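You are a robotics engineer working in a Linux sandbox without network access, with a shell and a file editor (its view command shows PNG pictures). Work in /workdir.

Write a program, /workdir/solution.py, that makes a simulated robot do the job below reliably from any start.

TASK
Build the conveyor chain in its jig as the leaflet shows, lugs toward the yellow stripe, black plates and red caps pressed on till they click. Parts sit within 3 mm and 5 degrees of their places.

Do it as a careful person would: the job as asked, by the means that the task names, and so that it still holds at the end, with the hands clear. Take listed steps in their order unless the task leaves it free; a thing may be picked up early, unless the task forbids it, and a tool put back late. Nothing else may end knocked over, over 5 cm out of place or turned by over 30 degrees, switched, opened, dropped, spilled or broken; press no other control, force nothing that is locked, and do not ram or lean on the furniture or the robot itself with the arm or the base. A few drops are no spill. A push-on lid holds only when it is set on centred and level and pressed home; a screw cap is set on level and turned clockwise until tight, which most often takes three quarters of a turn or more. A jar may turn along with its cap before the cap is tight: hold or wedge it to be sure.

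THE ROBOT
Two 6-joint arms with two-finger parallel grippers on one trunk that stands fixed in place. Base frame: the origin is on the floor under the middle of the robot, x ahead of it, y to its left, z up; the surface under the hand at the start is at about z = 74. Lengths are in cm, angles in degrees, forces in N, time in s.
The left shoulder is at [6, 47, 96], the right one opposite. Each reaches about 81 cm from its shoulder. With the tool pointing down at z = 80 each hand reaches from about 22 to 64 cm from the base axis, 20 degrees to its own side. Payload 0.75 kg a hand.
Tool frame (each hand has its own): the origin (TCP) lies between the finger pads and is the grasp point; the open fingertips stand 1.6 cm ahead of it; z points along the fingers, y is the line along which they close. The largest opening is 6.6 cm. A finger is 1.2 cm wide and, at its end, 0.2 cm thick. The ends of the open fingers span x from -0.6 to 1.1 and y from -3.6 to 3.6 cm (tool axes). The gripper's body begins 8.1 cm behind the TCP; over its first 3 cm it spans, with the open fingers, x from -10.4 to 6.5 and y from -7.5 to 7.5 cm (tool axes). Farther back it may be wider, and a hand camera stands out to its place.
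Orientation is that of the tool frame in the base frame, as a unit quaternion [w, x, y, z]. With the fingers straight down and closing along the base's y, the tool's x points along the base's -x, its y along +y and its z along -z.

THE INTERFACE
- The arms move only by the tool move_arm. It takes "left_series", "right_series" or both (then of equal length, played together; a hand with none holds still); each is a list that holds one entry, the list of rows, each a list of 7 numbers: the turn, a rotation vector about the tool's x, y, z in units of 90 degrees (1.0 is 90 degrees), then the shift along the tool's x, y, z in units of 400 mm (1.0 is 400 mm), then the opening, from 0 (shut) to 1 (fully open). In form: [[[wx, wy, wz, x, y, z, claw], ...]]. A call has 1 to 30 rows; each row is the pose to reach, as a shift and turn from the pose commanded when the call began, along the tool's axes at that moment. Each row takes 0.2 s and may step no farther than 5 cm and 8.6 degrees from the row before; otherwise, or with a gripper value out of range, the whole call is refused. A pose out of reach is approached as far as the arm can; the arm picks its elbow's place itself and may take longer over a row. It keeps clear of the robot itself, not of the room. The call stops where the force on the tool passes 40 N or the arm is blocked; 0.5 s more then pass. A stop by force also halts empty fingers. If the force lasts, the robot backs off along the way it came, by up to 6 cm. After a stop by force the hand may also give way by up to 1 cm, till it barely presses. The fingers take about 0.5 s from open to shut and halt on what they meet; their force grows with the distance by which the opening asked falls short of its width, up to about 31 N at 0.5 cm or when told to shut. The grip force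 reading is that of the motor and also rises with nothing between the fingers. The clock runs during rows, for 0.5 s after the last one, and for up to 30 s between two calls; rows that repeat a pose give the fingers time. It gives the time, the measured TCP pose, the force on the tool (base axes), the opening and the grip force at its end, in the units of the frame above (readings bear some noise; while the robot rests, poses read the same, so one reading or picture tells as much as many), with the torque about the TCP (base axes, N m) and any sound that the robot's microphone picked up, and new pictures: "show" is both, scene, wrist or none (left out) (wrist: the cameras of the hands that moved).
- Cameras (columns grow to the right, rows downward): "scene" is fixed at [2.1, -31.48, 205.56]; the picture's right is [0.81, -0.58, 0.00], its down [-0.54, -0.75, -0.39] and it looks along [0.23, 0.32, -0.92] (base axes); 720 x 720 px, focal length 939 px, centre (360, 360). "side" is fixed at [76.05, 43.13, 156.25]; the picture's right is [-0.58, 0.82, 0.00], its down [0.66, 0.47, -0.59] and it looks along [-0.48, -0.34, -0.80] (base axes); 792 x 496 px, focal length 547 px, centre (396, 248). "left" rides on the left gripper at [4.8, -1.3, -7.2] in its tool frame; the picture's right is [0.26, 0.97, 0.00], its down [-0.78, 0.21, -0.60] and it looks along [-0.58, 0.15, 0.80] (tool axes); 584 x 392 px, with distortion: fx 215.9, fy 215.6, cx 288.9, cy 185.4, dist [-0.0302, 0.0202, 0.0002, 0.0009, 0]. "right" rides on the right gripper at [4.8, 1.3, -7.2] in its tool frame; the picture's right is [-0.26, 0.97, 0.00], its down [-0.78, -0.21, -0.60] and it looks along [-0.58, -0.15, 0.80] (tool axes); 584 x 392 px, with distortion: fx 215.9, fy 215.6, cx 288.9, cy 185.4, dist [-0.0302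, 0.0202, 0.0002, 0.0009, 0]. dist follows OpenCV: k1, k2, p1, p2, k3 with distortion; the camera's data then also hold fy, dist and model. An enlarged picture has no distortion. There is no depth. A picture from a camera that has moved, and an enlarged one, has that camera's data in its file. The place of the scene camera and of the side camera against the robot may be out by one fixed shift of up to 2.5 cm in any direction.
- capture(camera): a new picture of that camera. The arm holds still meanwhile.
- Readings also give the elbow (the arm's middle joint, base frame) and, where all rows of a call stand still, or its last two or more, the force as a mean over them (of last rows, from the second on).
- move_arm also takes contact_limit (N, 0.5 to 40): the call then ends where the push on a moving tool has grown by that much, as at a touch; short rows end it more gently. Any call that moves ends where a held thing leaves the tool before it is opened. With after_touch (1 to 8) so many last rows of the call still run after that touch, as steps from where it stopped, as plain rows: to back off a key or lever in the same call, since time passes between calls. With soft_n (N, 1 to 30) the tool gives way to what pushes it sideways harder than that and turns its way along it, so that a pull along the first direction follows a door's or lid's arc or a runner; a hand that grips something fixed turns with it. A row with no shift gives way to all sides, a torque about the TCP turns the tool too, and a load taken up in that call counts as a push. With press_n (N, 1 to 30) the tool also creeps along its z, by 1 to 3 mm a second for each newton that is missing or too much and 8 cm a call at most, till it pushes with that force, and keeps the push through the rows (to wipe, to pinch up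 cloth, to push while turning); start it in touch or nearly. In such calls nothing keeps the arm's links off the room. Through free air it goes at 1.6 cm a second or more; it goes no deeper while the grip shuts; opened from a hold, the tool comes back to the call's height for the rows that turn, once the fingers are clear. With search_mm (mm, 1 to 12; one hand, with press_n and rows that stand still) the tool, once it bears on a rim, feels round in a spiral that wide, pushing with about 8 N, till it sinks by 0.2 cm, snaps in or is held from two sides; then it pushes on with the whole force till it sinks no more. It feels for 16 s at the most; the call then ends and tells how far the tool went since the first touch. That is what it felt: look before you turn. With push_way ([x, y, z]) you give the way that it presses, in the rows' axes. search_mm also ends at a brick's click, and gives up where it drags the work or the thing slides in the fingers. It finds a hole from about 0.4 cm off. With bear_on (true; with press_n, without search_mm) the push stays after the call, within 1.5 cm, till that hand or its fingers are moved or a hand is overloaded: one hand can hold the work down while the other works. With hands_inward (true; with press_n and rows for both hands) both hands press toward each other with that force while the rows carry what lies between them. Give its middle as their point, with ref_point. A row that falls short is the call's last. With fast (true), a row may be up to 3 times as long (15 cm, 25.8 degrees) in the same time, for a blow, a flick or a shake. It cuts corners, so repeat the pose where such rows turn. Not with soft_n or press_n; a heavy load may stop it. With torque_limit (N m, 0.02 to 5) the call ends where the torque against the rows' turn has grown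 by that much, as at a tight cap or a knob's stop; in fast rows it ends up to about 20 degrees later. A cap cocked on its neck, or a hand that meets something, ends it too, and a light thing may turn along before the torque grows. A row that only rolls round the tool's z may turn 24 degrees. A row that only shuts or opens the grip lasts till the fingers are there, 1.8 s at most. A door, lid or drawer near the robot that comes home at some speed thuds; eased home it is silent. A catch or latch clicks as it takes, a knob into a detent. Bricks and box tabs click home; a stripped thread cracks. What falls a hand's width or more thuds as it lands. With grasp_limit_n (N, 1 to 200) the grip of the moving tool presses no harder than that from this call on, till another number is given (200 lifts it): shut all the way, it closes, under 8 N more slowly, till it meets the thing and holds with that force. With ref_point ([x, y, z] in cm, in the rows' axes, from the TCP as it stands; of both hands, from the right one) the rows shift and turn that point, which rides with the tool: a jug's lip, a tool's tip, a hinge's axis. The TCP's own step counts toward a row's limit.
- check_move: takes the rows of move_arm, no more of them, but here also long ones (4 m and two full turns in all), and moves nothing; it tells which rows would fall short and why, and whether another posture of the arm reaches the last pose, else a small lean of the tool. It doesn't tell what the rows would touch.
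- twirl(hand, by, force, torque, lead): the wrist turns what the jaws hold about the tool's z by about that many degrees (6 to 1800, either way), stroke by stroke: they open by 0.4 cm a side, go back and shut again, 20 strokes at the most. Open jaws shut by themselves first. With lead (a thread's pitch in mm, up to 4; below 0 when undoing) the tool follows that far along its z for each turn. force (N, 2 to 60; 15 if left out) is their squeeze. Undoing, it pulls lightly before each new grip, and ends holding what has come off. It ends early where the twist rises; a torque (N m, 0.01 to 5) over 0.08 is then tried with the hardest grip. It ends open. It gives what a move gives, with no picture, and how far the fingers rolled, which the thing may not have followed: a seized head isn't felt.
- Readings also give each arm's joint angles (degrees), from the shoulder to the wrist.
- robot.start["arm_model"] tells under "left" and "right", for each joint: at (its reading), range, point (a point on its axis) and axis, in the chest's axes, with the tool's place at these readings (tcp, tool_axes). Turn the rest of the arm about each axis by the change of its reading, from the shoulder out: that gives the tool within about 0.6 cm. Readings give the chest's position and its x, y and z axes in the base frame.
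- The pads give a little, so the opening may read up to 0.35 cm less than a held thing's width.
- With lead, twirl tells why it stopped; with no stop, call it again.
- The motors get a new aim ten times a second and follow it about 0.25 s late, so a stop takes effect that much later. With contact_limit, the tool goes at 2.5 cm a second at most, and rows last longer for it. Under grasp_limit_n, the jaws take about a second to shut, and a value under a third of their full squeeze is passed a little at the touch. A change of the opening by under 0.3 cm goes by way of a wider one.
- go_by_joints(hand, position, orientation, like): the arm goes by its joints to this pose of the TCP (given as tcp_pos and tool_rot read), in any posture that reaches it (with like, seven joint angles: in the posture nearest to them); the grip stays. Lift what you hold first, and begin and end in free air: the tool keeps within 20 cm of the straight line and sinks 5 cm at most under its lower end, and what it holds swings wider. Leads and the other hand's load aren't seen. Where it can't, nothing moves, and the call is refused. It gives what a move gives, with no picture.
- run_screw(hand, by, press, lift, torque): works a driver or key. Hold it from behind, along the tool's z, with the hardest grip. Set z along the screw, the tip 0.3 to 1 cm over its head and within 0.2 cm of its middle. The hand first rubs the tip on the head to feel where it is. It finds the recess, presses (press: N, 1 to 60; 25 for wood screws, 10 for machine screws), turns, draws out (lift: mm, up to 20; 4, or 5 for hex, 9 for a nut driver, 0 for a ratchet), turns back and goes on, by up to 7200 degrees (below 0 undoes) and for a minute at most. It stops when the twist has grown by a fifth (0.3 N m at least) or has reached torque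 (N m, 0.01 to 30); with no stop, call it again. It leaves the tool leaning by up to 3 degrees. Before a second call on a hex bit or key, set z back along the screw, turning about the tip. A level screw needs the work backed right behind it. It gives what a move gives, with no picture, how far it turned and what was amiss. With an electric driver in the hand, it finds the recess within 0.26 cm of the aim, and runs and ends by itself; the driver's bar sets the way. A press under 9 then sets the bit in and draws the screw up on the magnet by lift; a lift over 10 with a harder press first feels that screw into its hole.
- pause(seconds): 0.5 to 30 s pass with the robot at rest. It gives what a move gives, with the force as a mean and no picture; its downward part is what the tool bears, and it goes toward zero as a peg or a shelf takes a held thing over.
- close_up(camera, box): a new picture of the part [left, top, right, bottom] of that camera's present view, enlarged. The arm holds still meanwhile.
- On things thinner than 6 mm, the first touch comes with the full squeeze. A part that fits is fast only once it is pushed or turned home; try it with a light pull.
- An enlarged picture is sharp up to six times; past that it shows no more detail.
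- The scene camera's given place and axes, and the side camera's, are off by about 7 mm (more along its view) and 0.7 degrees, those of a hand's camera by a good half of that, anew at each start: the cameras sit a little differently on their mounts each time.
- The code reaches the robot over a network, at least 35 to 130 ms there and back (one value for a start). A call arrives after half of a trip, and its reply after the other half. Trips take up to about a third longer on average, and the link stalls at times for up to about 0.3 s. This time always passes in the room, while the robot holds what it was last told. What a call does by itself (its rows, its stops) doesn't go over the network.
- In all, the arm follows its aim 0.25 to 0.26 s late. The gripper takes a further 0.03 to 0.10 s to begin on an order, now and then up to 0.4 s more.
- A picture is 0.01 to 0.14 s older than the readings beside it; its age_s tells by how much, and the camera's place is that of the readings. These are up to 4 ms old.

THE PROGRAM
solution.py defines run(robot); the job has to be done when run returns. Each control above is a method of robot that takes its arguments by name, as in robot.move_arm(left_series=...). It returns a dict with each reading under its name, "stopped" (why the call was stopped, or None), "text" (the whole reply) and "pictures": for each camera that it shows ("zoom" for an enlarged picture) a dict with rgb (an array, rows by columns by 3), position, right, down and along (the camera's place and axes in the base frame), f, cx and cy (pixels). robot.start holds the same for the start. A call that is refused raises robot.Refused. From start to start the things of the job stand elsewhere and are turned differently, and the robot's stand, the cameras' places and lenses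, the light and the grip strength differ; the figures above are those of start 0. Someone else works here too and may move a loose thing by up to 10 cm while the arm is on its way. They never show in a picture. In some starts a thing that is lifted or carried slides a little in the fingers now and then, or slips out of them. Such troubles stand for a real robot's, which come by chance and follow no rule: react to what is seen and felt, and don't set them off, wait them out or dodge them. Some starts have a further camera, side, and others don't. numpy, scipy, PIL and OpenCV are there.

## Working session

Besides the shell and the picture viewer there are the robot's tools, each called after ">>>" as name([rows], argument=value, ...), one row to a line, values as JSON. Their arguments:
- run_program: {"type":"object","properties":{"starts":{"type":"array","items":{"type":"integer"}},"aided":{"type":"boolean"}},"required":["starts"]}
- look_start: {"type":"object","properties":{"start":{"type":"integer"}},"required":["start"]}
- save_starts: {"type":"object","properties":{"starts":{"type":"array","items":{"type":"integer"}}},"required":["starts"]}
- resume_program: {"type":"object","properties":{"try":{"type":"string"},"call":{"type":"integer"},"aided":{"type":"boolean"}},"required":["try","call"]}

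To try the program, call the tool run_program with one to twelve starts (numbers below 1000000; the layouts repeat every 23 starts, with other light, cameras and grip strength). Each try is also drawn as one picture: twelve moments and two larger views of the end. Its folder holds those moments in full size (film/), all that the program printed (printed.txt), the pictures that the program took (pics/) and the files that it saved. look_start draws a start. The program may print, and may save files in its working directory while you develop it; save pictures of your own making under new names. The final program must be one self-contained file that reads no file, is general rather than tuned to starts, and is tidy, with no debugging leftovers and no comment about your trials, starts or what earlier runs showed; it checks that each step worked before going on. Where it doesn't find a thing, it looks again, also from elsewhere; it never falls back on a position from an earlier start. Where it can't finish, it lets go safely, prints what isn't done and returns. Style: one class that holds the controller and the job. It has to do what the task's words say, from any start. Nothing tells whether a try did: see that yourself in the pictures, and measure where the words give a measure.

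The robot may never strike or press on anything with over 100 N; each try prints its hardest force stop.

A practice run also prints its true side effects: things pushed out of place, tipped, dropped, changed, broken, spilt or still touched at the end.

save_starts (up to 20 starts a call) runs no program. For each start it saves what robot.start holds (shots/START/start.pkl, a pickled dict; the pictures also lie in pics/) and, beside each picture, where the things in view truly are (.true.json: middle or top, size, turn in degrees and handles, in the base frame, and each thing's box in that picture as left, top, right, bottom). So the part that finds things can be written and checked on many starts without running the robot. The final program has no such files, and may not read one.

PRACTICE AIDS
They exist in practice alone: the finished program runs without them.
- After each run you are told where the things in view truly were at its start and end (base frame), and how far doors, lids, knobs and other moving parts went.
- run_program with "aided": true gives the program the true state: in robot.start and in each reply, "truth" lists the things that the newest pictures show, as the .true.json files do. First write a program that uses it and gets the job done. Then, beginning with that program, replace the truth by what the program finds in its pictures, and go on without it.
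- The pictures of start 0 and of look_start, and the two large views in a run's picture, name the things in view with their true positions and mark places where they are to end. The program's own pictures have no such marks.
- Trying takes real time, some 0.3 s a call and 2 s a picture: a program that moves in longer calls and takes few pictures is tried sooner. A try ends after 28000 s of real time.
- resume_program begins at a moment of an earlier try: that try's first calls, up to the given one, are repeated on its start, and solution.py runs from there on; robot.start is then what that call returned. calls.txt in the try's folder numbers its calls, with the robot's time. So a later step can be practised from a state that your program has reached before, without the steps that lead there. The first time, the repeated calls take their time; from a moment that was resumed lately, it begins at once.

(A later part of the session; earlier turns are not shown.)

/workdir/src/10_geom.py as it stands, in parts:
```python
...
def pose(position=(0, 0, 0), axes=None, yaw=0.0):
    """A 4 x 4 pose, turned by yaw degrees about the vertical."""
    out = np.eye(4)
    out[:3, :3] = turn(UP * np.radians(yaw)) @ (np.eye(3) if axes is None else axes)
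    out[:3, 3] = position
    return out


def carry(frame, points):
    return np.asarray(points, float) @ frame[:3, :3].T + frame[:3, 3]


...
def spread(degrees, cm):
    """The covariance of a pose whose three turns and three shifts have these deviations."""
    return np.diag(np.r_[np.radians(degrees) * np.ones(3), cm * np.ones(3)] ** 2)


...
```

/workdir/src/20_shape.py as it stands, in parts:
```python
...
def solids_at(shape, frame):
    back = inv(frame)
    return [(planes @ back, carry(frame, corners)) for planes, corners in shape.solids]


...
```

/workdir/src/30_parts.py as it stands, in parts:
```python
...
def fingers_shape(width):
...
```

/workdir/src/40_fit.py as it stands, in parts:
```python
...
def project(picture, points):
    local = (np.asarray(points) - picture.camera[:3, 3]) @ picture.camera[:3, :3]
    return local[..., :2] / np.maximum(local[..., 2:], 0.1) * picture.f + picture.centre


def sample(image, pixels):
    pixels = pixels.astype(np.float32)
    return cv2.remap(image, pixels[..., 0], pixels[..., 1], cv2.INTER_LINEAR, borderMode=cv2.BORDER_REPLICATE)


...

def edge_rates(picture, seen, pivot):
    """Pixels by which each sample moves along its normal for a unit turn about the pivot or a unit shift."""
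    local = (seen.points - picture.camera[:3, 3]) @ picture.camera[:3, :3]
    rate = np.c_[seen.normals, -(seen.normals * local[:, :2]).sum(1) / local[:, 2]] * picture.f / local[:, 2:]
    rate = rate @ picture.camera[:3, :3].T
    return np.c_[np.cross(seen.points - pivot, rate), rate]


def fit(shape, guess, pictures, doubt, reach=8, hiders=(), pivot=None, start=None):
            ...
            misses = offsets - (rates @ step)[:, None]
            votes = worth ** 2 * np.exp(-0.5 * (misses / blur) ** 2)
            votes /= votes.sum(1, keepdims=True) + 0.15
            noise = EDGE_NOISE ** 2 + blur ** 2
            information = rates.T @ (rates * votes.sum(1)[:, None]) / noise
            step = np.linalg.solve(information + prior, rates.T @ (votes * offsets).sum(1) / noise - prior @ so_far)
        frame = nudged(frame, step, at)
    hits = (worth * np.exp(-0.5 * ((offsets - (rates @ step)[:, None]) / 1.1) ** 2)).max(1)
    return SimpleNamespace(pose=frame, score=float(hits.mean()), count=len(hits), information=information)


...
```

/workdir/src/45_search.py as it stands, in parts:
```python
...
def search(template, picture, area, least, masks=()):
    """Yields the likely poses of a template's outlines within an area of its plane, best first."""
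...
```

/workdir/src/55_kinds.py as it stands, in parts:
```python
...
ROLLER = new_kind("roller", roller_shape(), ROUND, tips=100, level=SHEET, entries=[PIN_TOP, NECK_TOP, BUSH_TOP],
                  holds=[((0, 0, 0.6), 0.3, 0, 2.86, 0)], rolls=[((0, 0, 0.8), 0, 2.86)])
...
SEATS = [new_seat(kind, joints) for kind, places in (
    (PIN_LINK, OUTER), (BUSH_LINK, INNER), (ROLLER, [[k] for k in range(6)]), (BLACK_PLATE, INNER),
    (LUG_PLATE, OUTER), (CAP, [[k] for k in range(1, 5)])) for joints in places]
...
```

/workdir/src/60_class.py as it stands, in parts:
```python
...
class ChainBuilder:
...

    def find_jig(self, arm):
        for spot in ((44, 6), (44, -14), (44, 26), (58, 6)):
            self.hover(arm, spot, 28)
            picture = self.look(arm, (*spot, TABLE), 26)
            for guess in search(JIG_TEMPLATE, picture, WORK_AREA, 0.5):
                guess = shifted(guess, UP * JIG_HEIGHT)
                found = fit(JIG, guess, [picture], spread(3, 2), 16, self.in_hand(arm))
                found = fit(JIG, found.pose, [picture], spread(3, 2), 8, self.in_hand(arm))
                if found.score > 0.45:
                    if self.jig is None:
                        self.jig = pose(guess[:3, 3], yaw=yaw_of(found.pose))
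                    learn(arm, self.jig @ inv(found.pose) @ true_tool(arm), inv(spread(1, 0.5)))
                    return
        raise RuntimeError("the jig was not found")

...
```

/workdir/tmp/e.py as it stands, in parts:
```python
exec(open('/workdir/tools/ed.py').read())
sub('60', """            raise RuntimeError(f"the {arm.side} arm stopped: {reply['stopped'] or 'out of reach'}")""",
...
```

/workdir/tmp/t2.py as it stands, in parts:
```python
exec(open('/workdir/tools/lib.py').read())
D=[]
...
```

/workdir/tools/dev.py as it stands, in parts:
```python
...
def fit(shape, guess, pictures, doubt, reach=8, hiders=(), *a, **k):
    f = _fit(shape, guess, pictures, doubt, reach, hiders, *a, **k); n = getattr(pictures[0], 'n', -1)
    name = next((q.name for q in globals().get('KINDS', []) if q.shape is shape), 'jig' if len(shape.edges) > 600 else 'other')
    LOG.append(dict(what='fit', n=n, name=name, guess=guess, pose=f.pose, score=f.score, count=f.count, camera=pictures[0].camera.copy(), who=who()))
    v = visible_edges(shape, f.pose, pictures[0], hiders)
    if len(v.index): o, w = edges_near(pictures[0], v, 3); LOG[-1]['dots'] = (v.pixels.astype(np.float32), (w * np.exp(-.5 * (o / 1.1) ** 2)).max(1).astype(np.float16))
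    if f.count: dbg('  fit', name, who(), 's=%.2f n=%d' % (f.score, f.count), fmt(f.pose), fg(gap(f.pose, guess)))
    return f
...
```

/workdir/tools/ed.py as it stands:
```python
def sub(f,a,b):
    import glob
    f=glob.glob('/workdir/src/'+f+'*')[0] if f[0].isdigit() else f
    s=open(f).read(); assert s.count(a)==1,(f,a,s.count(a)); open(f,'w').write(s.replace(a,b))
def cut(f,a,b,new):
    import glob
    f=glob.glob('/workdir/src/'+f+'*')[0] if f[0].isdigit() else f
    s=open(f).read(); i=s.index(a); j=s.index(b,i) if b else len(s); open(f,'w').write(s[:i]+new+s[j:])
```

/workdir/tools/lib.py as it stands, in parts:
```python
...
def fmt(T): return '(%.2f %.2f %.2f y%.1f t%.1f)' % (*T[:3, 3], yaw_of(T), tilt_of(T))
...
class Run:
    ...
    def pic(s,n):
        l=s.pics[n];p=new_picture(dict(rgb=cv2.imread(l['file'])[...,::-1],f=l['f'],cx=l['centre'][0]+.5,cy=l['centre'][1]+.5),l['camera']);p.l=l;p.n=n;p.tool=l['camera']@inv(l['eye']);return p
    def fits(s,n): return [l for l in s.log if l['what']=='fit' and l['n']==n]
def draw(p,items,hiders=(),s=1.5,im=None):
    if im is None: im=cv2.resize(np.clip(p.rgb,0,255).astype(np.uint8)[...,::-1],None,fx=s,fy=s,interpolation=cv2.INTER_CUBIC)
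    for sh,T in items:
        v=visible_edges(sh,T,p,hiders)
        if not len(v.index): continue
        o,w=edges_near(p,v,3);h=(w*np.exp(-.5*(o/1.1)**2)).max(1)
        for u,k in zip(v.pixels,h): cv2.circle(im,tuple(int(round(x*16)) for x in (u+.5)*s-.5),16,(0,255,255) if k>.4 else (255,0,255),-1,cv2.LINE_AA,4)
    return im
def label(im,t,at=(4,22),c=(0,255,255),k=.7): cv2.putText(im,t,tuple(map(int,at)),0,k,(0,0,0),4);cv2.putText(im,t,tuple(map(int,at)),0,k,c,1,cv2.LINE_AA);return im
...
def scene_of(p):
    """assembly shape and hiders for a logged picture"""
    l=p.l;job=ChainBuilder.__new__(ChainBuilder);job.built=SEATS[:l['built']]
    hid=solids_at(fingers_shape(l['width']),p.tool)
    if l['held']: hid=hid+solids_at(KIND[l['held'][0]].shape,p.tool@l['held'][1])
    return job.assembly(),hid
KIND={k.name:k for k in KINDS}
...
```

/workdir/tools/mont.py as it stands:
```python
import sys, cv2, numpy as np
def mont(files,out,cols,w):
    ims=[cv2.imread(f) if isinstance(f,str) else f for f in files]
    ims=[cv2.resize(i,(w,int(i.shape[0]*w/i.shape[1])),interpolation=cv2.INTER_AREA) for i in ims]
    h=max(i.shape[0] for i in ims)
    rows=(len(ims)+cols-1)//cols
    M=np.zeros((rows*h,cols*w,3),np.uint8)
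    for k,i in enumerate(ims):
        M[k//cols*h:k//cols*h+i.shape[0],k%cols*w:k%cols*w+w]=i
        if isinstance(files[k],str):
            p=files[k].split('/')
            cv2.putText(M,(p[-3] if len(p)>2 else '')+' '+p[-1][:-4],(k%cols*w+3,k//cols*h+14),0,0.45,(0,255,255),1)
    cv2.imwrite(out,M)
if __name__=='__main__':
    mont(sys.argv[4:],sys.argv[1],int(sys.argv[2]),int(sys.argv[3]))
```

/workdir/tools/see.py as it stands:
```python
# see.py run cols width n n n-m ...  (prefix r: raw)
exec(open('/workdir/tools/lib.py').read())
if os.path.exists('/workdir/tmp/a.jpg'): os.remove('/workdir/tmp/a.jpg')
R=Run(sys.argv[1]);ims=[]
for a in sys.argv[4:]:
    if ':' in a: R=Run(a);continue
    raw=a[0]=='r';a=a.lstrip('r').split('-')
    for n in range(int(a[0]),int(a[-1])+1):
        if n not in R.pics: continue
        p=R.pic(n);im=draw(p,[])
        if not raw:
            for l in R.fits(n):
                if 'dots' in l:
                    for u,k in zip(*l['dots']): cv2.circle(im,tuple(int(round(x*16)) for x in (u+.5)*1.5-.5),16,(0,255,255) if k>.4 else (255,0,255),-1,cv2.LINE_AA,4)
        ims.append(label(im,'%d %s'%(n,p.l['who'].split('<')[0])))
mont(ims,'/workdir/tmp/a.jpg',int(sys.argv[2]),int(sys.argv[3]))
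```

```bash
cd /workdir; python3 tools/see.py 034:175 3 520 361 395 428 430-454; W=150 ./lg 034:175 426 455 'miss|examine|identify|^.{5,7}[lr] ' | head -50; grep -h "SEATED" runs/03[0-4]*/log.txt | awk '{k=$3; for(i=4;i<=NF;i++) if($i ~ /^[01]\.[0-9][0-9]$/){print k, $i}}' | sort -k1,1 -k2,2n | awk '{a[$1]=a[$1]" "$2; n[$1]++} END{for(k in a) print k, n[k], substr(a[k],1,130)}'
```

```text
[428] fit jig locate<shows<check_seat s=0.60 n=805 (45.63 3.36 75.99 y-85.5 t0.0) <0.0 0.0 0.0 | -0.04 0.03 -0.01>
[428] fit roller shows<check_seat<step s=0.42 n=106 (46.23 -4.25 76.41 y-85.5 t0.1) <-0.1 -0.1 -0.0 | -0.04 0.01 0.01>
[428] SEATED roller [4] 0.42 106 
[430] fit jig locate<look_at_jig<shows_from_above s=0.65 n=771 (45.65 3.34 75.98 y-85.5 t0.0) <0.0 0.0 -0.0 | -0.02 0.00 -0.02>
[431] fit jig locate<shows<shows_from_above s=0.56 n=786 (45.67 3.35 76.01 y-85.5 t0.0) <0.0 -0.0 -0.0 | 0.01 0.02 0.01>
[431] fit jig locate<shows<shows_from_above s=0.57 n=785 (45.67 3.36 76.02 y-85.5 t0.1) <0.1 -0.0 -0.0 | 0.01 0.02 0.02>
[431] fit jig <genexpr><locate<shows s=0.56 n=786 (45.67 3.35 76.01 y-85.5 t0.0) <0.0 -0.0 -0.0 | 0.00 0.02 0.01>
[431] fit jig <genexpr><locate<shows s=0.57 n=785 (45.67 3.36 76.02 y-85.5 t0.1) <0.1 -0.0 -0.0 | 0.01 0.02 0.02>
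[431] fit roller shows<shows_from_above<check_seat s=0.42 n=130 (46.24 -4.25 76.40 y-85.5 t0.1) <0.1 -0.1 0.0 | -0.03 0.01 -0.00>
[431] SEATED roller [4] 0.42 130 
[431] PLAN roller [4] right cost 1.5 (46.26 -4.21 76.51 y-105.2 t1.4) tool (46.07 -4.51 78.50 y54.7 t14.7) w 2.86 4.46 True (46.26 -4.26 76.40 y-85.5 
[433] fit roller sight<approach<advance s=0.43 n=136 (46.18 -4.23 76.48 y-105.2 t1.3) <0.2 -0.0 -0.0 | -0.08 -0.02 -0.03>
[433] fit roller sight<approach<advance s=0.42 n=136 (46.18 -4.23 76.48 y-110.1 t1.6) <0.1 -0.1 -0.0 | 0.02 -0.04 -0.01>
[433] fit roller sight<approach<advance s=0.42 n=136 (46.18 -4.23 76.48 y-110.1 t1.4) <0.1 -0.1 -0.0 | 0.00 0.00 0.00>
[439] try 0.40 0.10 136 138 (47.07 -4.50 76.80 y-127.9 t40.9)
[439] try 0.29 0.11 101 106 (46.70 -4.58 71.34 y93.7 t51.4)
[439] try 0.30 0.12 132 111 (48.64 -4.65 75.48 y-95.3 t65.8)
[439] try 0.57 0.25 78 78 (45.53 -3.91 78.93 y46.4 t148.8)
[439] try 0.40 0.14 102 137 (46.55 -4.44 76.78 y-170.8 t24.3)
[439] try 0.39 0.05 78 88 (44.29 -6.79 79.86 y-88.6 t81.8)
[439] try 0.66 0.13 92 96 (47.06 -2.20 76.67 y91.3 t63.5)
[439] try 0.56 0.27 78 78 (45.53 -3.92 78.92 y10.4 t148.8)
[443] try 0.35 0.07 93 78 (47.99 -10.80 74.31 y-176.1 t98.4)
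[443] try 0.32 0.15 78 78 (46.38 -9.40 73.56 y-81.5 t98.0)
[443] try 0.53 0.12 85 96 (47.58 -10.08 77.04 y90.7 t66.5)
[443] try 0.35 0.07 78 98 (48.13 -9.34 73.55 y6.1 t85.0)
[443] try 0.62 0.14 92 96 (47.85 -7.47 75.92 y89.8 t66.7)
[443] try 0.46 0.02 78 40 (44.25 -7.26 80.95 y-87.2 t82.8)
[443] try 0.33 0.13 105 132 (46.77 -8.12 76.90 y3.0 t55.9)
[443] try 0.63 0.37 92 78 (49.19 -6.88 76.49 y-89.1 t108.5)
[447] try 0.28 0.19 117 124 (45.74 -4.15 76.81 y-100.4 t31.4)
[447] try 0.34 0.10 101 96 (49.16 -4.62 73.28 y91.9 t91.8)
[447] try 0.32 0.23 104 95 (48.32 -11.49 71.37 y3.1 t81.4)
[447] try 0.26 0.10 78 78 (46.94 -4.38 76.31 y96.7 t131.3)
[447] try 0.40 0.18 131 110 (46.16 -4.52 77.55 y1.2 t20.6)
[447] try 0.51 0.07 74 53 (43.71 -6.43 82.31 y-87.6 t76.3)
[447] try 0.34 0.14 105 92 (46.37 -6.46 77.53 y-174.7 t70.3)
[447] try 0.45 0.29 78 54 (45.62 -4.14 79.14 y-176.6 t146.2)
[451] try 0.40 0.11 136 133 (47.13 -4.59 76.94 y-142.0 t45.4)
[451] try 0.30 0.08 102 104 (46.44 -4.68 72.42 y96.7 t53.5)
[451] try 0.30 0.11 118 112 (49.38 -5.08 73.77 y95.9 t69.7)
[451] try 0.55 0.13 78 78 (45.57 -3.67 79.01 y30.5 t146.8)
[451] try 0.38 0.16 102 137 (46.56 -4.43 76.82 y-172.6 t25.9)
[451] try 0.64 0.21 93 94 (47.10 -2.18 76.71 y92.4 t63.5)
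[451] try 0.54 0.15 87 96 (48.06 -5.89 75.35 y-87.6 t63.5)
[451] try 0.54 0.26 78 78 (45.58 -3.69 78.97 y9.1 t147.0)
[454] PLAN roller [4] right cost 2.4 (58.69 -10.37 74.00 y-0.0 t0.0) tool (58.22 -10.76 75.97 y40.0 t24.0) w 2.86 4.46 True (46.26 -4.26 76.40 y-85.5 
cap 198  0.28 0.30 0.32 0.70 0.71 0.73 0.73 0.74 0.75 0.75 0.76 0.76 0.76 0.76 0.76 0.76 0.77 0.77 0.77 0.77 0.77 0.77 0.77 0.78 0.78 0.78
lug 91  0.65 0.79 0.79 0.80 0.80 0.81 0.82 0.82 0.82 0.82 0.82 0.83 0.83 0.83 0.83 0.83 0.84 0.84 0.84 0.84 0.84 0.84 0.84 0.84 0.84 0.85
bush 149  0.05 0.07 0.07 0.07 0.09 0.15 0.61 0.62 0.62 0.63 0.63 0.63 0.63 0.64 0.64 0.64 0.64 0.64 0.64 0.64 0.64 0.65 0.65 0.65 0.65 0.65
roller 286  0.14 0.22 0.41 0.42 0.42 0.46 0.49 0.50 0.50 0.50 0.51 0.51 0.52 0.52 0.53 0.53 0.54 0.54 0.54 0.54 0.55 0.55 0.56 0.56 0.56 0.56
pin 111  0.13 0.17 0.73 0.75 0.77 0.77 0.78 0.78 0.79 0.79 0.79 0.80 0.80 0.81 0.81 0.81 0.82 0.82 0.82 0.82 0.82 0.83 0.83 0.83 0.83 0.83
black 147  0.74 0.76 0.76 0.76 0.76 0.78 0.78 0.79 0.80 0.80 0.81 0.81 0.81 0.82 0.82 0.82 0.82 0.82 0.82 0.82 0.82 0.82 0.83 0.83 0.83 0.83
```

View /workdir/tmp/a.jpg

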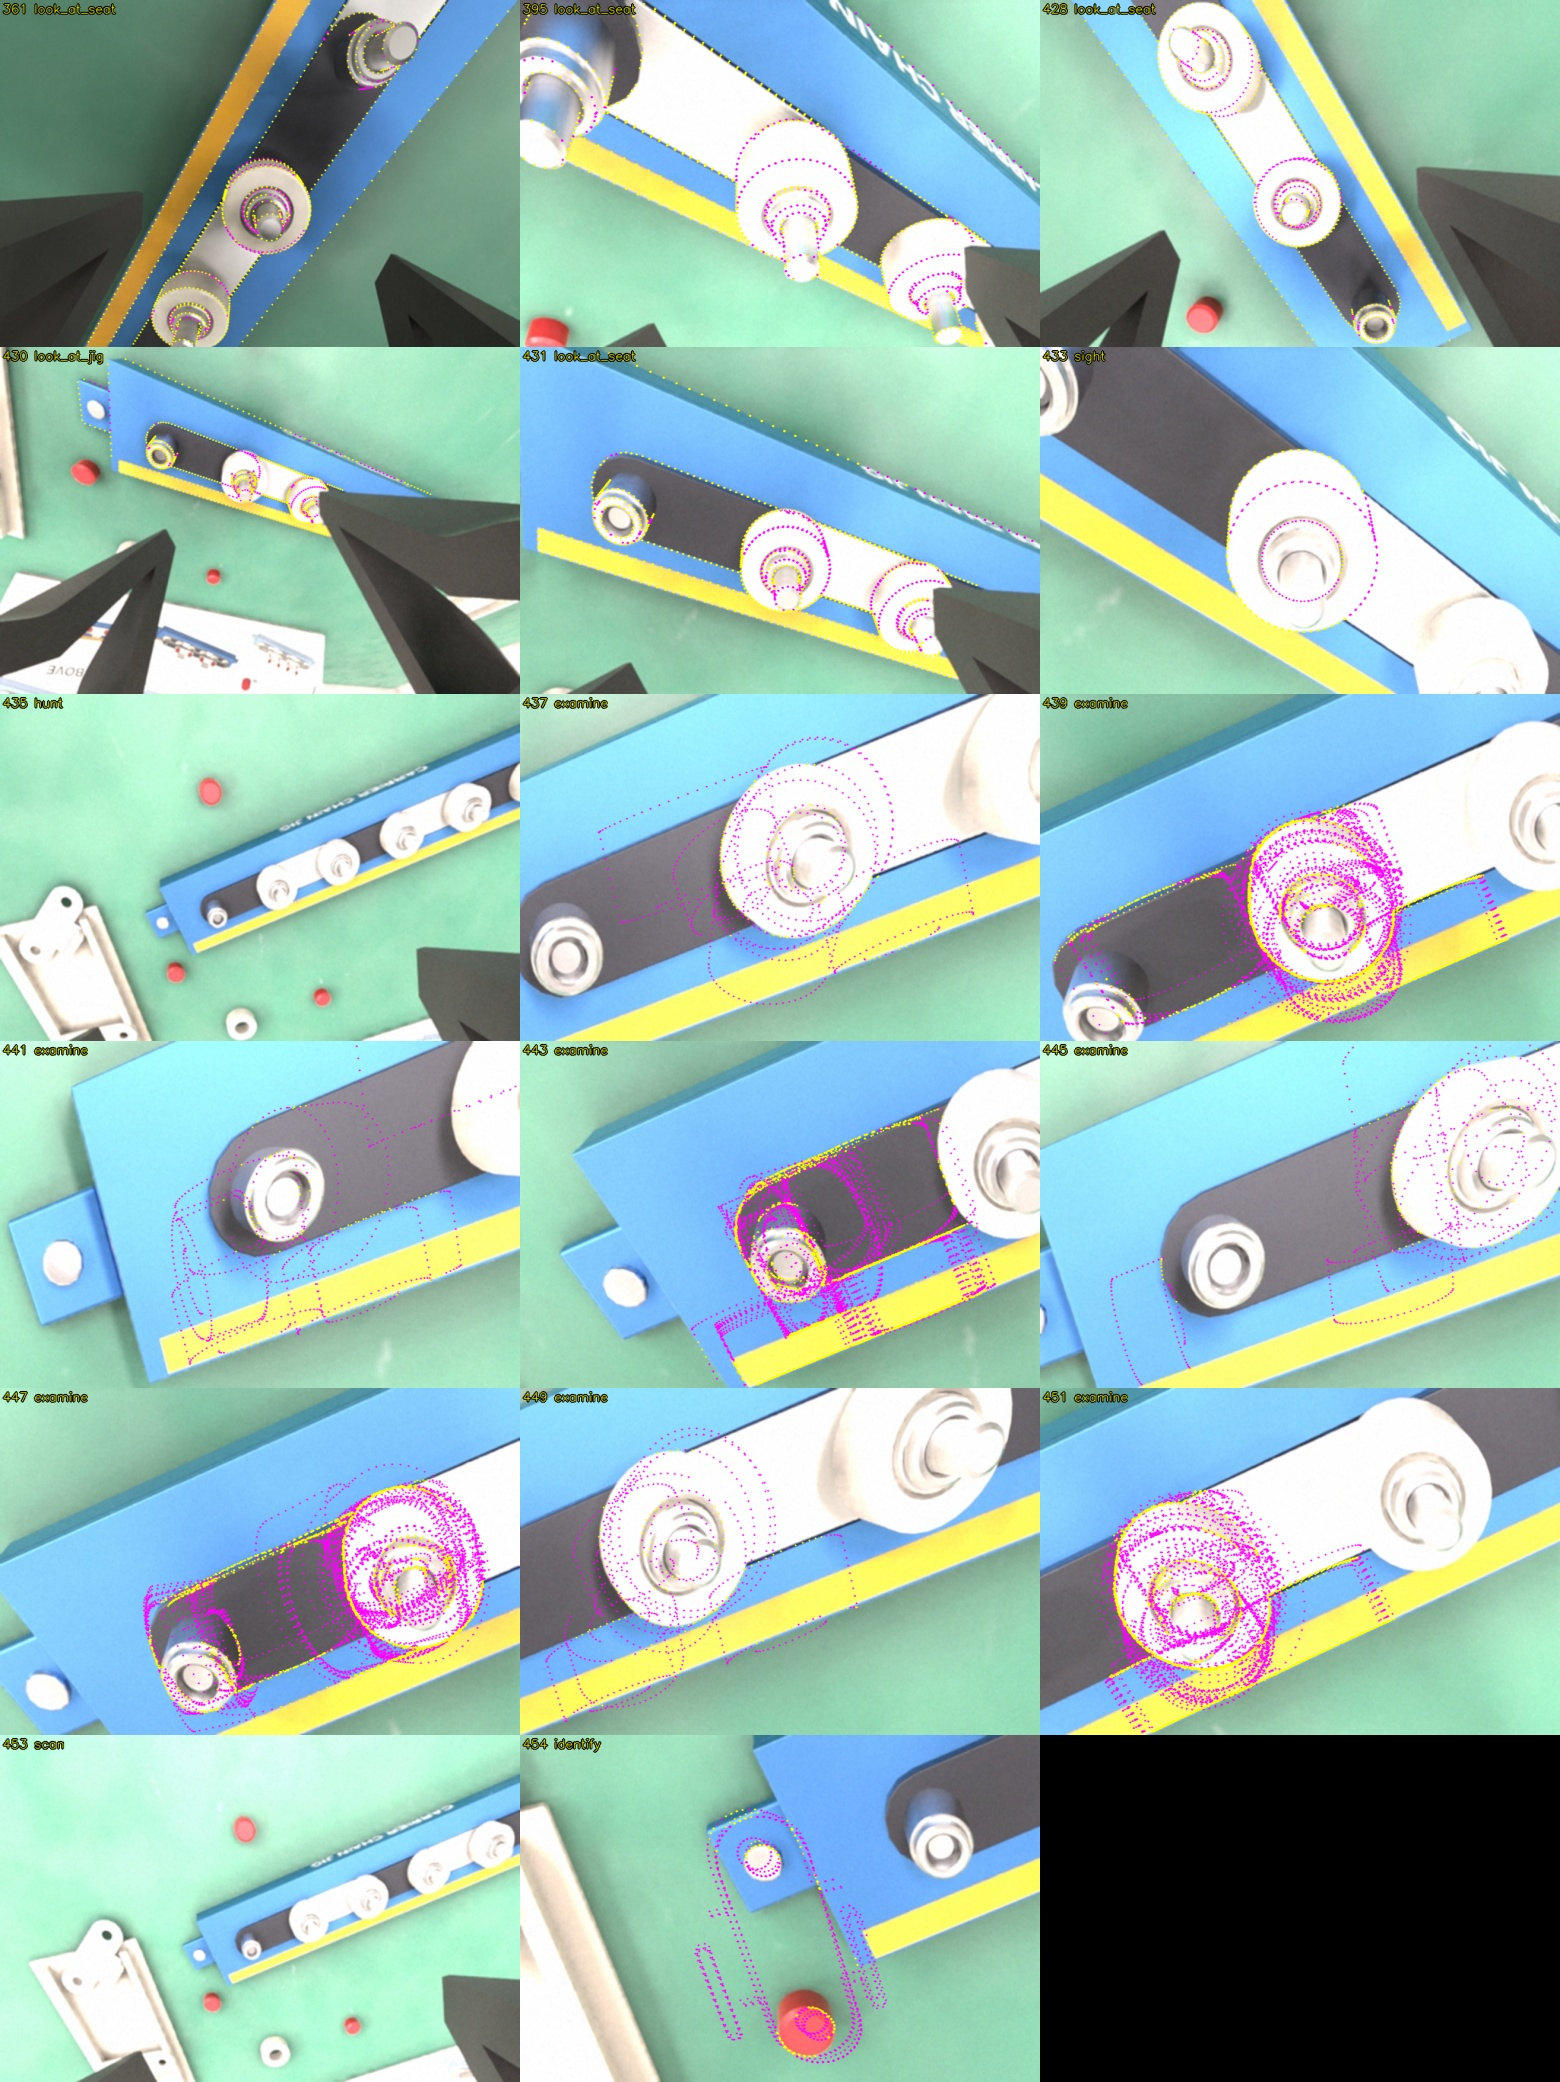

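```bash
cd /workdir; cat > tmp/t3.py <<'E'
exec(open('/workdir/tools/lib.py').read())
import re
out=[];E=[];F=[]
for d in sorted(glob.glob('runs/03[0234]_*')+glob.glob('runs/02[67]_*')):
    name=d[5:].replace('_start',':')
    try: R=Run(name)
    except Exception as e: continue
    br={}
    for side in ('left','right'):
        ns=[n for n,l in R.pics.items() if l['side']==side and l['who'].startswith('find_jig')][:1]
        if not ns: continue
        im=cv2.imread(R.pics[ns[0]]['file']); br[side]=int(np.median(im[...,1]))
    m=re.search(r'COUNTS (\[.*\])',open(d+'/log.txt').read())
    out.append((br.get('right',0),br.get('left',0),name,m and m[1].replace(', ','')))
    if d[5:8]<'032': continue
    for n,l in R.pics.items():
        if 'shows' in l['who'] and 4<=l['built']<=10:
            p=R.pic(n); sh,hid=scene_of(p)
            J=[f for f in R.fits(n) if f['name']=='jig']
            J=max(J,key=lambda f:f['score'])['pose']
            shrunk=[(pl+(0,0,0,.09),c) for pl,c in solids_at(sh,J)]
            k=l['built']+1 if l['built']>4 else 9
            if k<11:
                f=fit(ROLLER.shape,J@SEATS[k].pose,[p],spread(.3,.02),4,hid+shrunk)
                if f.count>70: E.append(round(f.score,2))
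out.sort(reverse=True)
print(' '.join('%d/%d %s%s'%o for o in out[:14])); print([o[0] for o in out[14:]]); print([o for o in out if o[3] and o[3][:7]!='[236324'])
print(len(E),sorted(E)[::-1][:30],np.median(E))
E
python3 tmp/t3.py
```

```text
229/134 034:175[2363042] 200/144 033:146[2263342] 177/133 027:52[2363242] 175/132 033:144[2363242] 174/162 026:33[2363242] 172/134 034:173[2363242] 168/133 027:54[2363242] 167/152 034:168[2363242] 166/135 026:39[2362242] 166/129 034:166[2363242] 163/126 033:154[2363242] 162/153 026:42[2363242] 162/141 034:154[2263342] 161/167 032:134[2363242]
[161, 160, 158, 156, 155, 155, 154, 154, 154, 153, 153, 152, 151, 151, 150, 150, 148, 148, 148, 147, 147, 147, 147, 146, 146, 145, 145, 144, 143, 142, 141, 141, 141, 140, 139, 139, 139, 138, 138, 138, 137, 137, 136, 136, 134, 131, 130, 128, 128, 124, 124, 123, 121]
[(229, 134, '034:175', '[2363042]'), (200, 144, '033:146', '[2263342]'), (166, 135, '026:39', '[2362242]'), (162, 141, '034:154', '[2263342]'), (141, 163, '033:143', '[2163342]'), (136, 158, '027:53', '[2263342]'), (130, 113, '026:38', '[1363342]')]
198 [0.12, 0.1, 0.1, 0.1, 0.1, 0.1, 0.1, 0.1, 0.1, 0.1, 0.09, 0.09, 0.09, 0.09, 0.09, 0.09, 0.09, 0.08, 0.08, 0.08, 0.08, 0.08, 0.08, 0.08, 0.08, 0.08, 0.08, 0.08, 0.08, 0.08] 0.04
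```

```bash
cd /workdir; cat src/45_search.py; cat tools/see.py; python3 - <<'E'
exec(open('/workdir/tools/lib.py').read())
R=Run('034:175')
print([(n,l['who'].split('<')[0]) for n,l in R.pics.items() if 60<n<88])
E
```

```text
# ---------------------------------------------------------------- searching pictures for outlines

def turned_outlines(frame, points, normals, cues, swing, weight=1.0):
    """An outline in pixels at each of many yaws, with its pose and the row, column, sector and cue of each sample."""
    angles = np.degrees(np.arctan2(normals[:, 1], normals[:, 0]))
    count = int(np.radians(swing) * norm(points, axis=1).max() * 0.8) + 1
    outlines = []
    for yaw in np.linspace(-swing, swing, count, endpoint=False):
        samples = np.c_[carry(pose(yaw=yaw), points)[:, :2], np.rint((angles + yaw) / 30) % 12, cues]
        outlines.append(SimpleNamespace(pose=pose(yaw=yaw) @ frame, samples=samples.round().astype(int), weight=weight))
    return outlines


def level_template(height, scale, swing, *lines):
    """Level lines, each (corners, cue), to be sought at that many pixels a cm, turned by up to `swing` either way."""
    shape = new_shape()
    for corners, cue in lines:
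        add_rim(shape, corners, 0, (cue, cue), 7 / scale)
    edges = shape.edges
    outlines = turned_outlines(pose(-UP * height), edges[:, :3] * scale, edges[:, 9:11], edges[:, 12], swing)
    return SimpleNamespace(plane=pose(UP * (TABLE + height)), scale=scale, outlines=outlines, tumbled=False)


def tumbled_template(kind, spot, eye):
    """The outlines that a part near a spot shows to the eye, in all the ways that it can lie."""
    scale, distance, plane = 14 / np.sqrt(kind.radius), norm(eye - spot), pose(spot, tipping(UP, eye - spot))
    view = SimpleNamespace(camera=pose(UP * distance, np.diag([1, -1, -1])), f=scale * distance,
                           centre=np.array([99, 99]), size=np.array([199, 199]))
    usual = len(visible_edges(kind.shape, np.eye(4), view).index)
    outlines = []
    for roll, pitch in np.radians(list(product(range(0, 360, 15), range(-60, 61, 15) if kind.radius > 2 else [0]))):
        frame = pose(axes=turn((0, pitch, 0)) @ turn((roll, 0, 0))) @ pose(-kind.middle)
        seen = visible_edges(kind.shape, frame, view)
        some = np.linspace(0, len(seen.index) - 1, 50).astype(int)
        points = np.c_[(seen.pixels[some] - view.centre) * [1, -1], np.zeros(50)]
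        outlines += turned_outlines(frame, points, seen.normals[some] * [1, -1], seen.cues[some],
                                    90 if len(kind.turns) == 2 else 180, (len(seen.index) / usual) ** 0.3)
    outlines = [outline for outline in outlines if tilt_of(plane @ outline.pose) <= kind.tips]
    return SimpleNamespace(plane=plane, scale=scale, outlines=outlines, tumbled=True)


def part_coloured(rgb):
    """From 0 to 1, how far a colour is grey or red."""
    red, green, blue = np.moveaxis(np.log(rgb + 12), -1, 0)
    return np.clip(2.5 - 5 * np.maximum(np.maximum(green, blue) - red, green - blue), 0, 1)


def edge_maps(template, picture, points, masks):
    """For each of twelve directions and each cue, how well an edge shows near each point of a grid."""
    eye, pixels = picture.camera[:3, 3], project(picture, points)
    shown = ((pixels > 0) & (pixels < picture.size - 1)).all(-1)
    shown[shown] = ~hidden(2 * points[shown] - eye, eye, masks, 0.2)
    plan = cv2.GaussianBlur(sample(picture.rgb, pixels), (0, 0), 0.7)
    grid = np.indices(shown.shape)[::-1].transpose(1, 2, 0)
    sides = [sample(plan, grid - across) for across in circle(1.2, 12)[:, 1::-1]]
    strongest = np.max([norm(sides[k] - sides[k + 6], axis=-1) for k in range(6)], axis=0) + 1e-6
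    maps = {}
    for sector, cue in product(range(12), np.unique([outline.samples[:, 3] for outline in template.outlines])):
        size, worth = edge_worth(sides[sector], sides[sector - 6], cue)
        worth *= np.clip(size / strongest * 4 - 2.5, 0, 1) * (part_coloured(sides[sector]) if template.tumbled else 1)
        maps[sector, cue] = cv2.GaussianBlur(cv2.dilate(np.float32(worth * shown), np.ones((3, 3))), (0, 0), 1.0)
    return maps


def search(template, picture, area, least, masks=()):
    """Yields the likely poses of a template's outlines within an area of its plane, best first."""
    margin = int(max(np.abs(outline.samples[:, :2]).max() for outline in template.outlines))
    rows, columns = size = (np.ptp(area, axis=0) * template.scale).astype(int)
    ticks = [low + np.arange(-margin, count + margin) / template.scale for low, count in zip(area[0], size)]
    points = carry(template.plane, np.stack(np.broadcast_arrays(ticks[0][:, None], ticks[1], 0), -1))
    maps = edge_maps(template, picture, points, masks)
    best, which = np.zeros(size, np.float32), np.zeros(size, int)
    for index, outline in enumerate(template.outlines):
        total = np.zeros_like(best)
        for row, column, sector, cue in (outline.samples + (margin, margin, 0, 0)).tolist():
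            total += maps[sector, cue][row:row + rows, column:column + columns]
        total *= outline.weight / len(outline.samples)
        which[total > best] = index
        best = np.maximum(best, total)
    while best.max() > least:
        row, column = least_at(-best)
        place = pose((ticks[0][row + margin], ticks[1][column + margin], 0))
        yield template.plane @ place @ template.outlines[which[row, column]].pose
        cv2.circle(best, (int(column), int(row)), max(12, margin // 2), 0, -1)


# see.py run cols width n n n-m ...  (prefix r: raw)
exec(open('/workdir/tools/lib.py').read())
if os.path.exists('/workdir/tmp/a.jpg'): os.remove('/workdir/tmp/a.jpg')
R=Run(sys.argv[1]);ims=[]
for a in sys.argv[4:]:
    if ':' in a: R=Run(a);continue
    raw=a[0]=='r';a=a.lstrip('r').split('-')
    for n in range(int(a[0]),int(a[-1])+1):
        if n not in R.pics: continue
        p=R.pic(n);im=draw(p,[])
        if not raw:
            for l in R.fits(n):
                if 'dots' in l:
                    for u,k in zip(*l['dots']): cv2.circle(im,tuple(int(round(x*16)) for x in (u+.5)*1.5-.5),16,(0,255,255) if k>.4 else (255,0,255),-1,cv2.LINE_AA,4)
        ims.append(label(im,'%d %s'%(n,p.l['who'].split('<')[0])))
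mont(ims,'/workdir/tmp/a.jpg',int(sys.argv[2]),int(sys.argv[3]))
[(61, 'look_at_jig'), (63, 'scan'), (64, 'identify'), (65, 'identify'), (66, 'identify'), (68, 'scan'), (69, 'identify'), (71, 'scan'), (73, 'scan'), (74, 'identify'), (75, 'identify'), (77, 'scan'), (78, 'identify'), (80, 'scan'), (81, 'identify'), (82, 'identify'), (84, 'sight'), (86, 'sight')]
```

```bash
cd /workdir; python3 tools/see.py 034:175 3 520 r73 74 75 r77 78 r80
```

```text
(no output)
```

View /workdir/tmp/a.jpg

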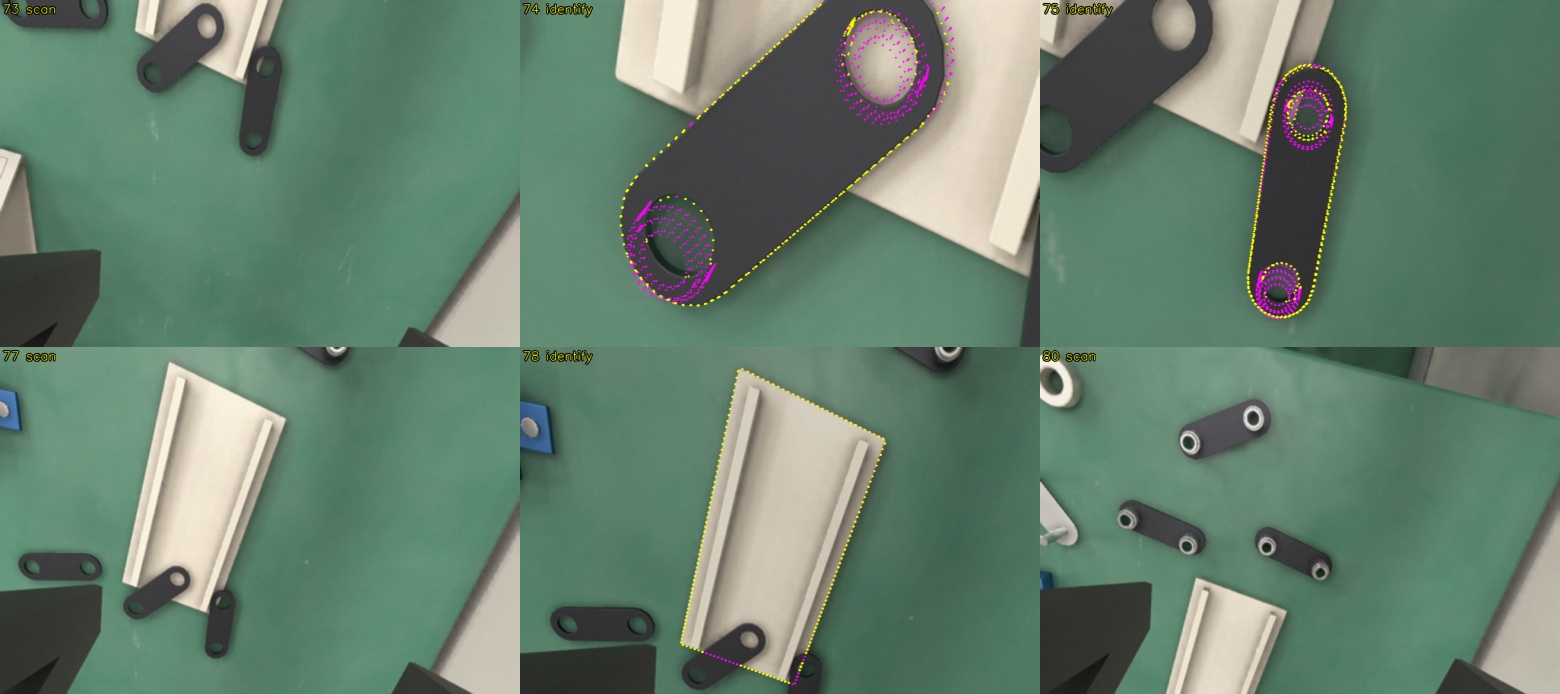

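```bash
cd /workdir; cat > tmp/t4.py <<'E'
exec(open('/workdir/tools/lib.py').read())
R=Run('034:175')
# crops around the two lug plates (in believed frame)
J=R.pics[428]['jig']; T=J@inv(pose((47.2,4.66,76),yaw=-90))
ims=[]
for n,l in R.pics.items():
    if l['side']!='right' or not (n<50 or 534<n<800): continue
    p=R.pic(n); c=carry(T,[(44.5,-20.5,75),(55,-23.3,75.5)]); px=project(p,c)
    ok=((px>20)&(px<p.size-20)).all(1)
    if ok.any():
        fs=[(f['name'],round(f['score'],2)) for f in R.fits(n) if f['name'][:3]=='lug']
        print(n,l['who'].split('<')[0],ok,fs[-4:], int(np.median(p.rgb[...,1])))
        if len(ims)<9: ims.append(label(draw(p,[]),'%d'%n))
mont(ims,'tmp/a.jpg',3,560)
E
python3 tmp/t4.py
```

```text
4 find_fingers [False  True] [] 157
6 find_fingers [False  True] [] 253
9 find_jig [ True  True] [] 228
11 look_at_jig [False  True] [] 207
27 scan [ True  True] [] 246
28 identify [ True  True] [] 251
33 identify [ True False] [('lug plate', 0.56), ('lug plate', 0.56), ('lug plate', 0.48), ('lug plate', 0.48)] 244
36 scan [False  True] [] 251
38 scan [False  True] [] 252
41 scan [ True  True] [] 254
43 scan [ True False] [] 247
538 hunt [ True False] [] 229
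556 scan [ True False] [] 237
575 scan [ True  True] [] 245
576 identify [ True False] [('lug plate', 0.54), ('lug plate', 0.54), ('lug plate', 0.45), ('lug plate', 0.46)] 252
579 scan [False  True] [] 223
580 identify [False  True] [('lug plate', 0.46), ('lug plate', 0.46), ('lug plate', 0.39), ('lug plate', 0.39)] 253
582 scan [False  True] [] 254
584 scan [ True  True] [] 253
585 identify [ True False] [('lug plate', 0.68), ('lug plate', 0.69), ('lug plate', 0.54), ('lug plate', 0.55)] 208
587 scan [ True False] [] 247
693 hunt [ True  True] [] 248
699 examine [ True False] [] 204
701 examine [ True False] [] 252
711 hunt [False  True] [] 252
717 examine [False  True] [] 253
721 examine [False  True] [] 252
725 examine [False  True] [] 252
727 examine [False  True] [] 236
729 hunt [False  True] [] 253
731 examine [False  True] [] 238
733 examine [False  True] [] 246
735 examine [False  True] [] 247
737 examine [False  True] [] 235
739 examine [False  True] [] 252
741 examine [False  True] [] 245
743 hunt [ True  True] [] 253
745 examine [ True False] [] 206
747 examine [ True False] [] 234
749 examine [ True False] [] 201
751 examine [ True False] [] 253
753 examine [False  True] [] 207
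755 examine [False  True] [] 253
757 examine [False  True] [] 253
759 examine [False  True] [] 238
761 hunt [ True False] [] 253
```

View /workdir/tmp/a.jpg

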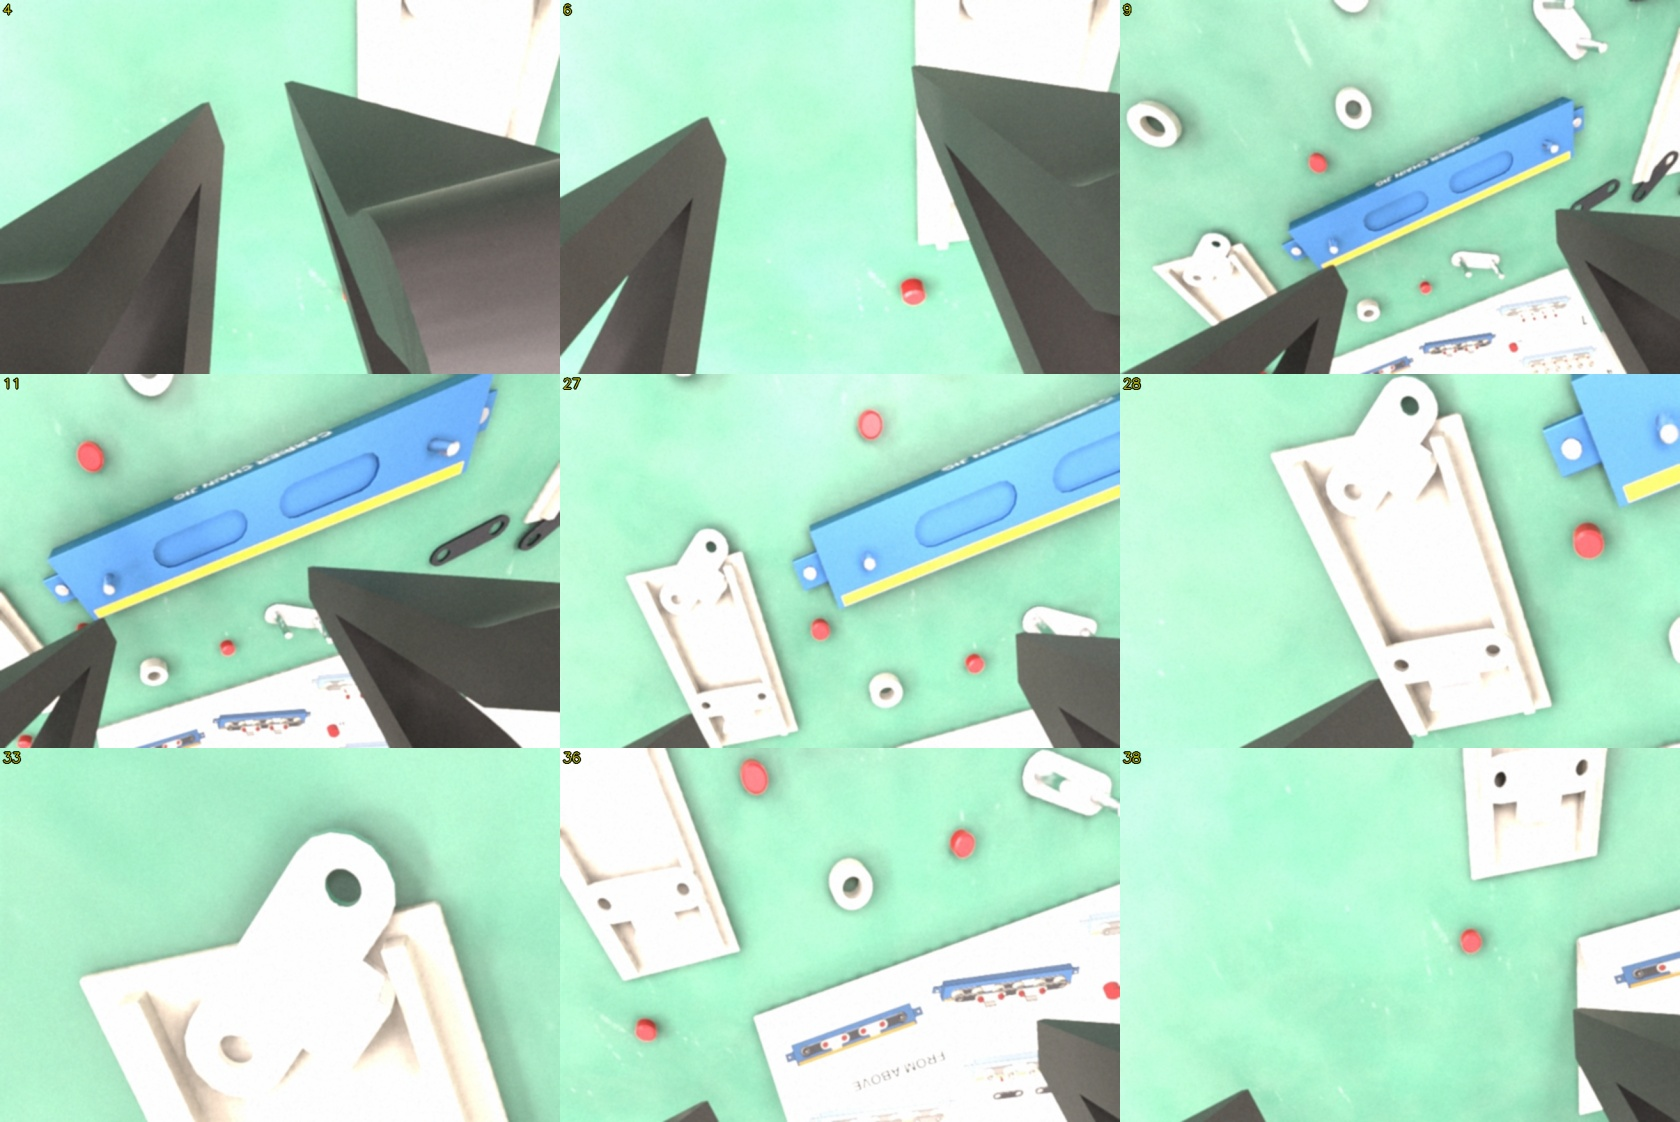

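```bash
cd /workdir; cp -r src keep/src034; python3 - <<'E'
exec(open('/workdir/tools/ed.py').read())
sub('40',"""    return SimpleNamespace(pose=frame, score=float(hits.mean()), count=len(hits), information=information)
""","""    count = len(hits) - 0.7 * (1 - hits) @ np.hstack([burnt_out(picture, seen) for picture, seen in views])
    return SimpleNamespace(pose=frame, score=hits.sum() / count, count=count, information=information)
""")
sub('40',"""def edge_rates(picture, seen, pivot):""","""def burnt_out(picture, seen):
    \"\"\"Which samples have pure white on both sides, where no edge can show.\"\"\"
    return sample(picture.rgb, seen.pixels + np.multiply.outer((-2, 2), seen.normals)).mean(2).min(0) > 243


def edge_rates(picture, seen, pivot):""")
E
cat > tmp/t5.py <<'E'
exec(open('/workdir/tools/lib.py').read())
for name in sys.argv[1:]:
    R=Run(name); print(name)
    for n,l in R.pics.items():
        if l['side']!='right' or not l['who'].startswith('identify'): continue
        F=R.fits(n); F=F[len(F)//2:]
        b=max(F,key=lambda f:(f['score']-.3)*f['count'])
        if b['name'] not in KIND or b['name'] in ('cap',): continue
        p=R.pic(n); f=fit(KIND[b['name']].shape,b['pose'],[p],spread(4,.8),8,solids_at(fingers_shape(l['width']),p.tool))
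        if abs(f.score-b['score'])>.03: print(' ',n,b['name'],fmt(b['pose']),'%.2f -> %.2f'%(b['score'],f.score))
E
python3 tmp/t5.py 034:175 033:146 027:52 033:144
```

```text
034:175
  24 roller (28.54 0.96 74.07 y0.0 t0.2) 0.74 -> 0.79
  25 roller (35.70 -2.00 74.11 y-0.0 t0.2) 0.70 -> 0.76
  28 tray (51.86 -23.37 74.33 y-5.6 t2.3) 0.83 -> 0.88
  31 roller (58.69 -10.37 74.22 y-0.0 t1.1) 0.63 -> 0.77
  33 lug plate (44.16 -22.12 74.76 y-57.3 t1.6) 0.56 -> 0.72
  576 lug plate (44.26 -22.08 74.86 y-57.3 t1.3) 0.54 -> 0.71
  580 lug plate (54.77 -23.56 76.32 y-96.2 t8.7) 0.46 -> 0.59
  585 lug plate (44.23 -22.17 74.61 y-58.0 t1.5) 0.69 -> 0.75
  815 lug plate (54.82 -23.61 75.81 y-96.3 t10.3) 0.33 -> 0.52
  816 lug plate (45.34 -19.03 74.45 y24.2 t3.1) 0.24 -> 0.28
  817 lug plate (45.50 -16.00 76.18 y-108.5 t5.7) 0.20 -> 0.26
  820 lug plate (54.81 -23.59 76.17 y-96.3 t8.6) 0.50 -> 0.61
  823 lug plate (54.84 -23.88 76.02 y-98.7 t3.2) 0.47 -> 0.60
  895 lug plate (55.14 -23.80 74.92 y-98.3 t1.1) 0.30 -> 0.54
  899 lug plate (54.82 -23.57 76.29 y-96.1 t9.5) 0.38 -> 0.53
  1146 lug plate (55.07 -23.76 75.00 y-98.0 t0.9) 0.30 -> 0.52
  1147 lug plate (45.31 -18.99 74.63 y23.9 t3.5) 0.25 -> 0.28
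  1148 lug plate (45.36 -15.93 76.74 y-107.0 t9.4) 0.26 -> 0.29
  1151 lug plate (54.81 -23.57 76.29 y-96.2 t8.6) 0.47 -> 0.59
  1154 lug plate (54.89 -23.89 75.99 y-98.7 t3.2) 0.52 -> 0.63
  1234 lug plate (55.13 -23.78 75.27 y81.5 t1.5) 0.49 -> 0.65
  1237 lug plate (54.80 -23.58 76.20 y-96.2 t8.9) 0.42 -> 0.56
  1467 lug plate (55.17 -23.83 74.84 y-98.5 t1.5) 0.30 -> 0.53
  1468 lug plate (45.32 -19.00 74.60 y24.3 t4.1) 0.25 -> 0.28
  1469 lug plate (45.46 -15.97 76.36 y-107.9 t6.9) 0.24 -> 0.29
  1472 lug plate (54.81 -23.60 76.25 y-96.3 t8.2) 0.51 -> 0.61
  1475 lug plate (54.87 -23.87 76.00 y-98.7 t3.0) 0.49 -> 0.61
033:146
  36 pin link (51.33 2.11 74.13 y-40.5 t0.6) 0.70 -> 0.74
  47 lug plate (44.25 -19.47 75.29 y-71.6 t1.8) 0.72 -> 0.76
027:52
  31 roller (59.02 -9.71 73.97 y-0.0 t0.3) 0.79 -> 0.83
  32 roller (58.48 0.96 73.96 y-0.0 t0.4) 0.75 -> 0.82
  33 lug plate (57.51 -16.28 75.00 y-157.0 t5.7) 0.55 -> 0.60
  45 lug plate (44.88 -21.01 75.65 y-78.2 t2.6) 0.63 -> 0.66
033:144
  32 roller (58.62 1.35 73.99 y0.0 t0.0) 0.79 -> 0.84
  44 lug plate (58.10 -11.51 73.85 y-109.6 t8.9) 0.17 -> 0.20
  48 pin link (42.74 -21.11 72.70 y-76.1 t3.0) 0.28 -> 0.34
  848 lug plate (57.67 -15.89 74.34 y-155.7 t3.0) 0.64 -> 0.72
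```

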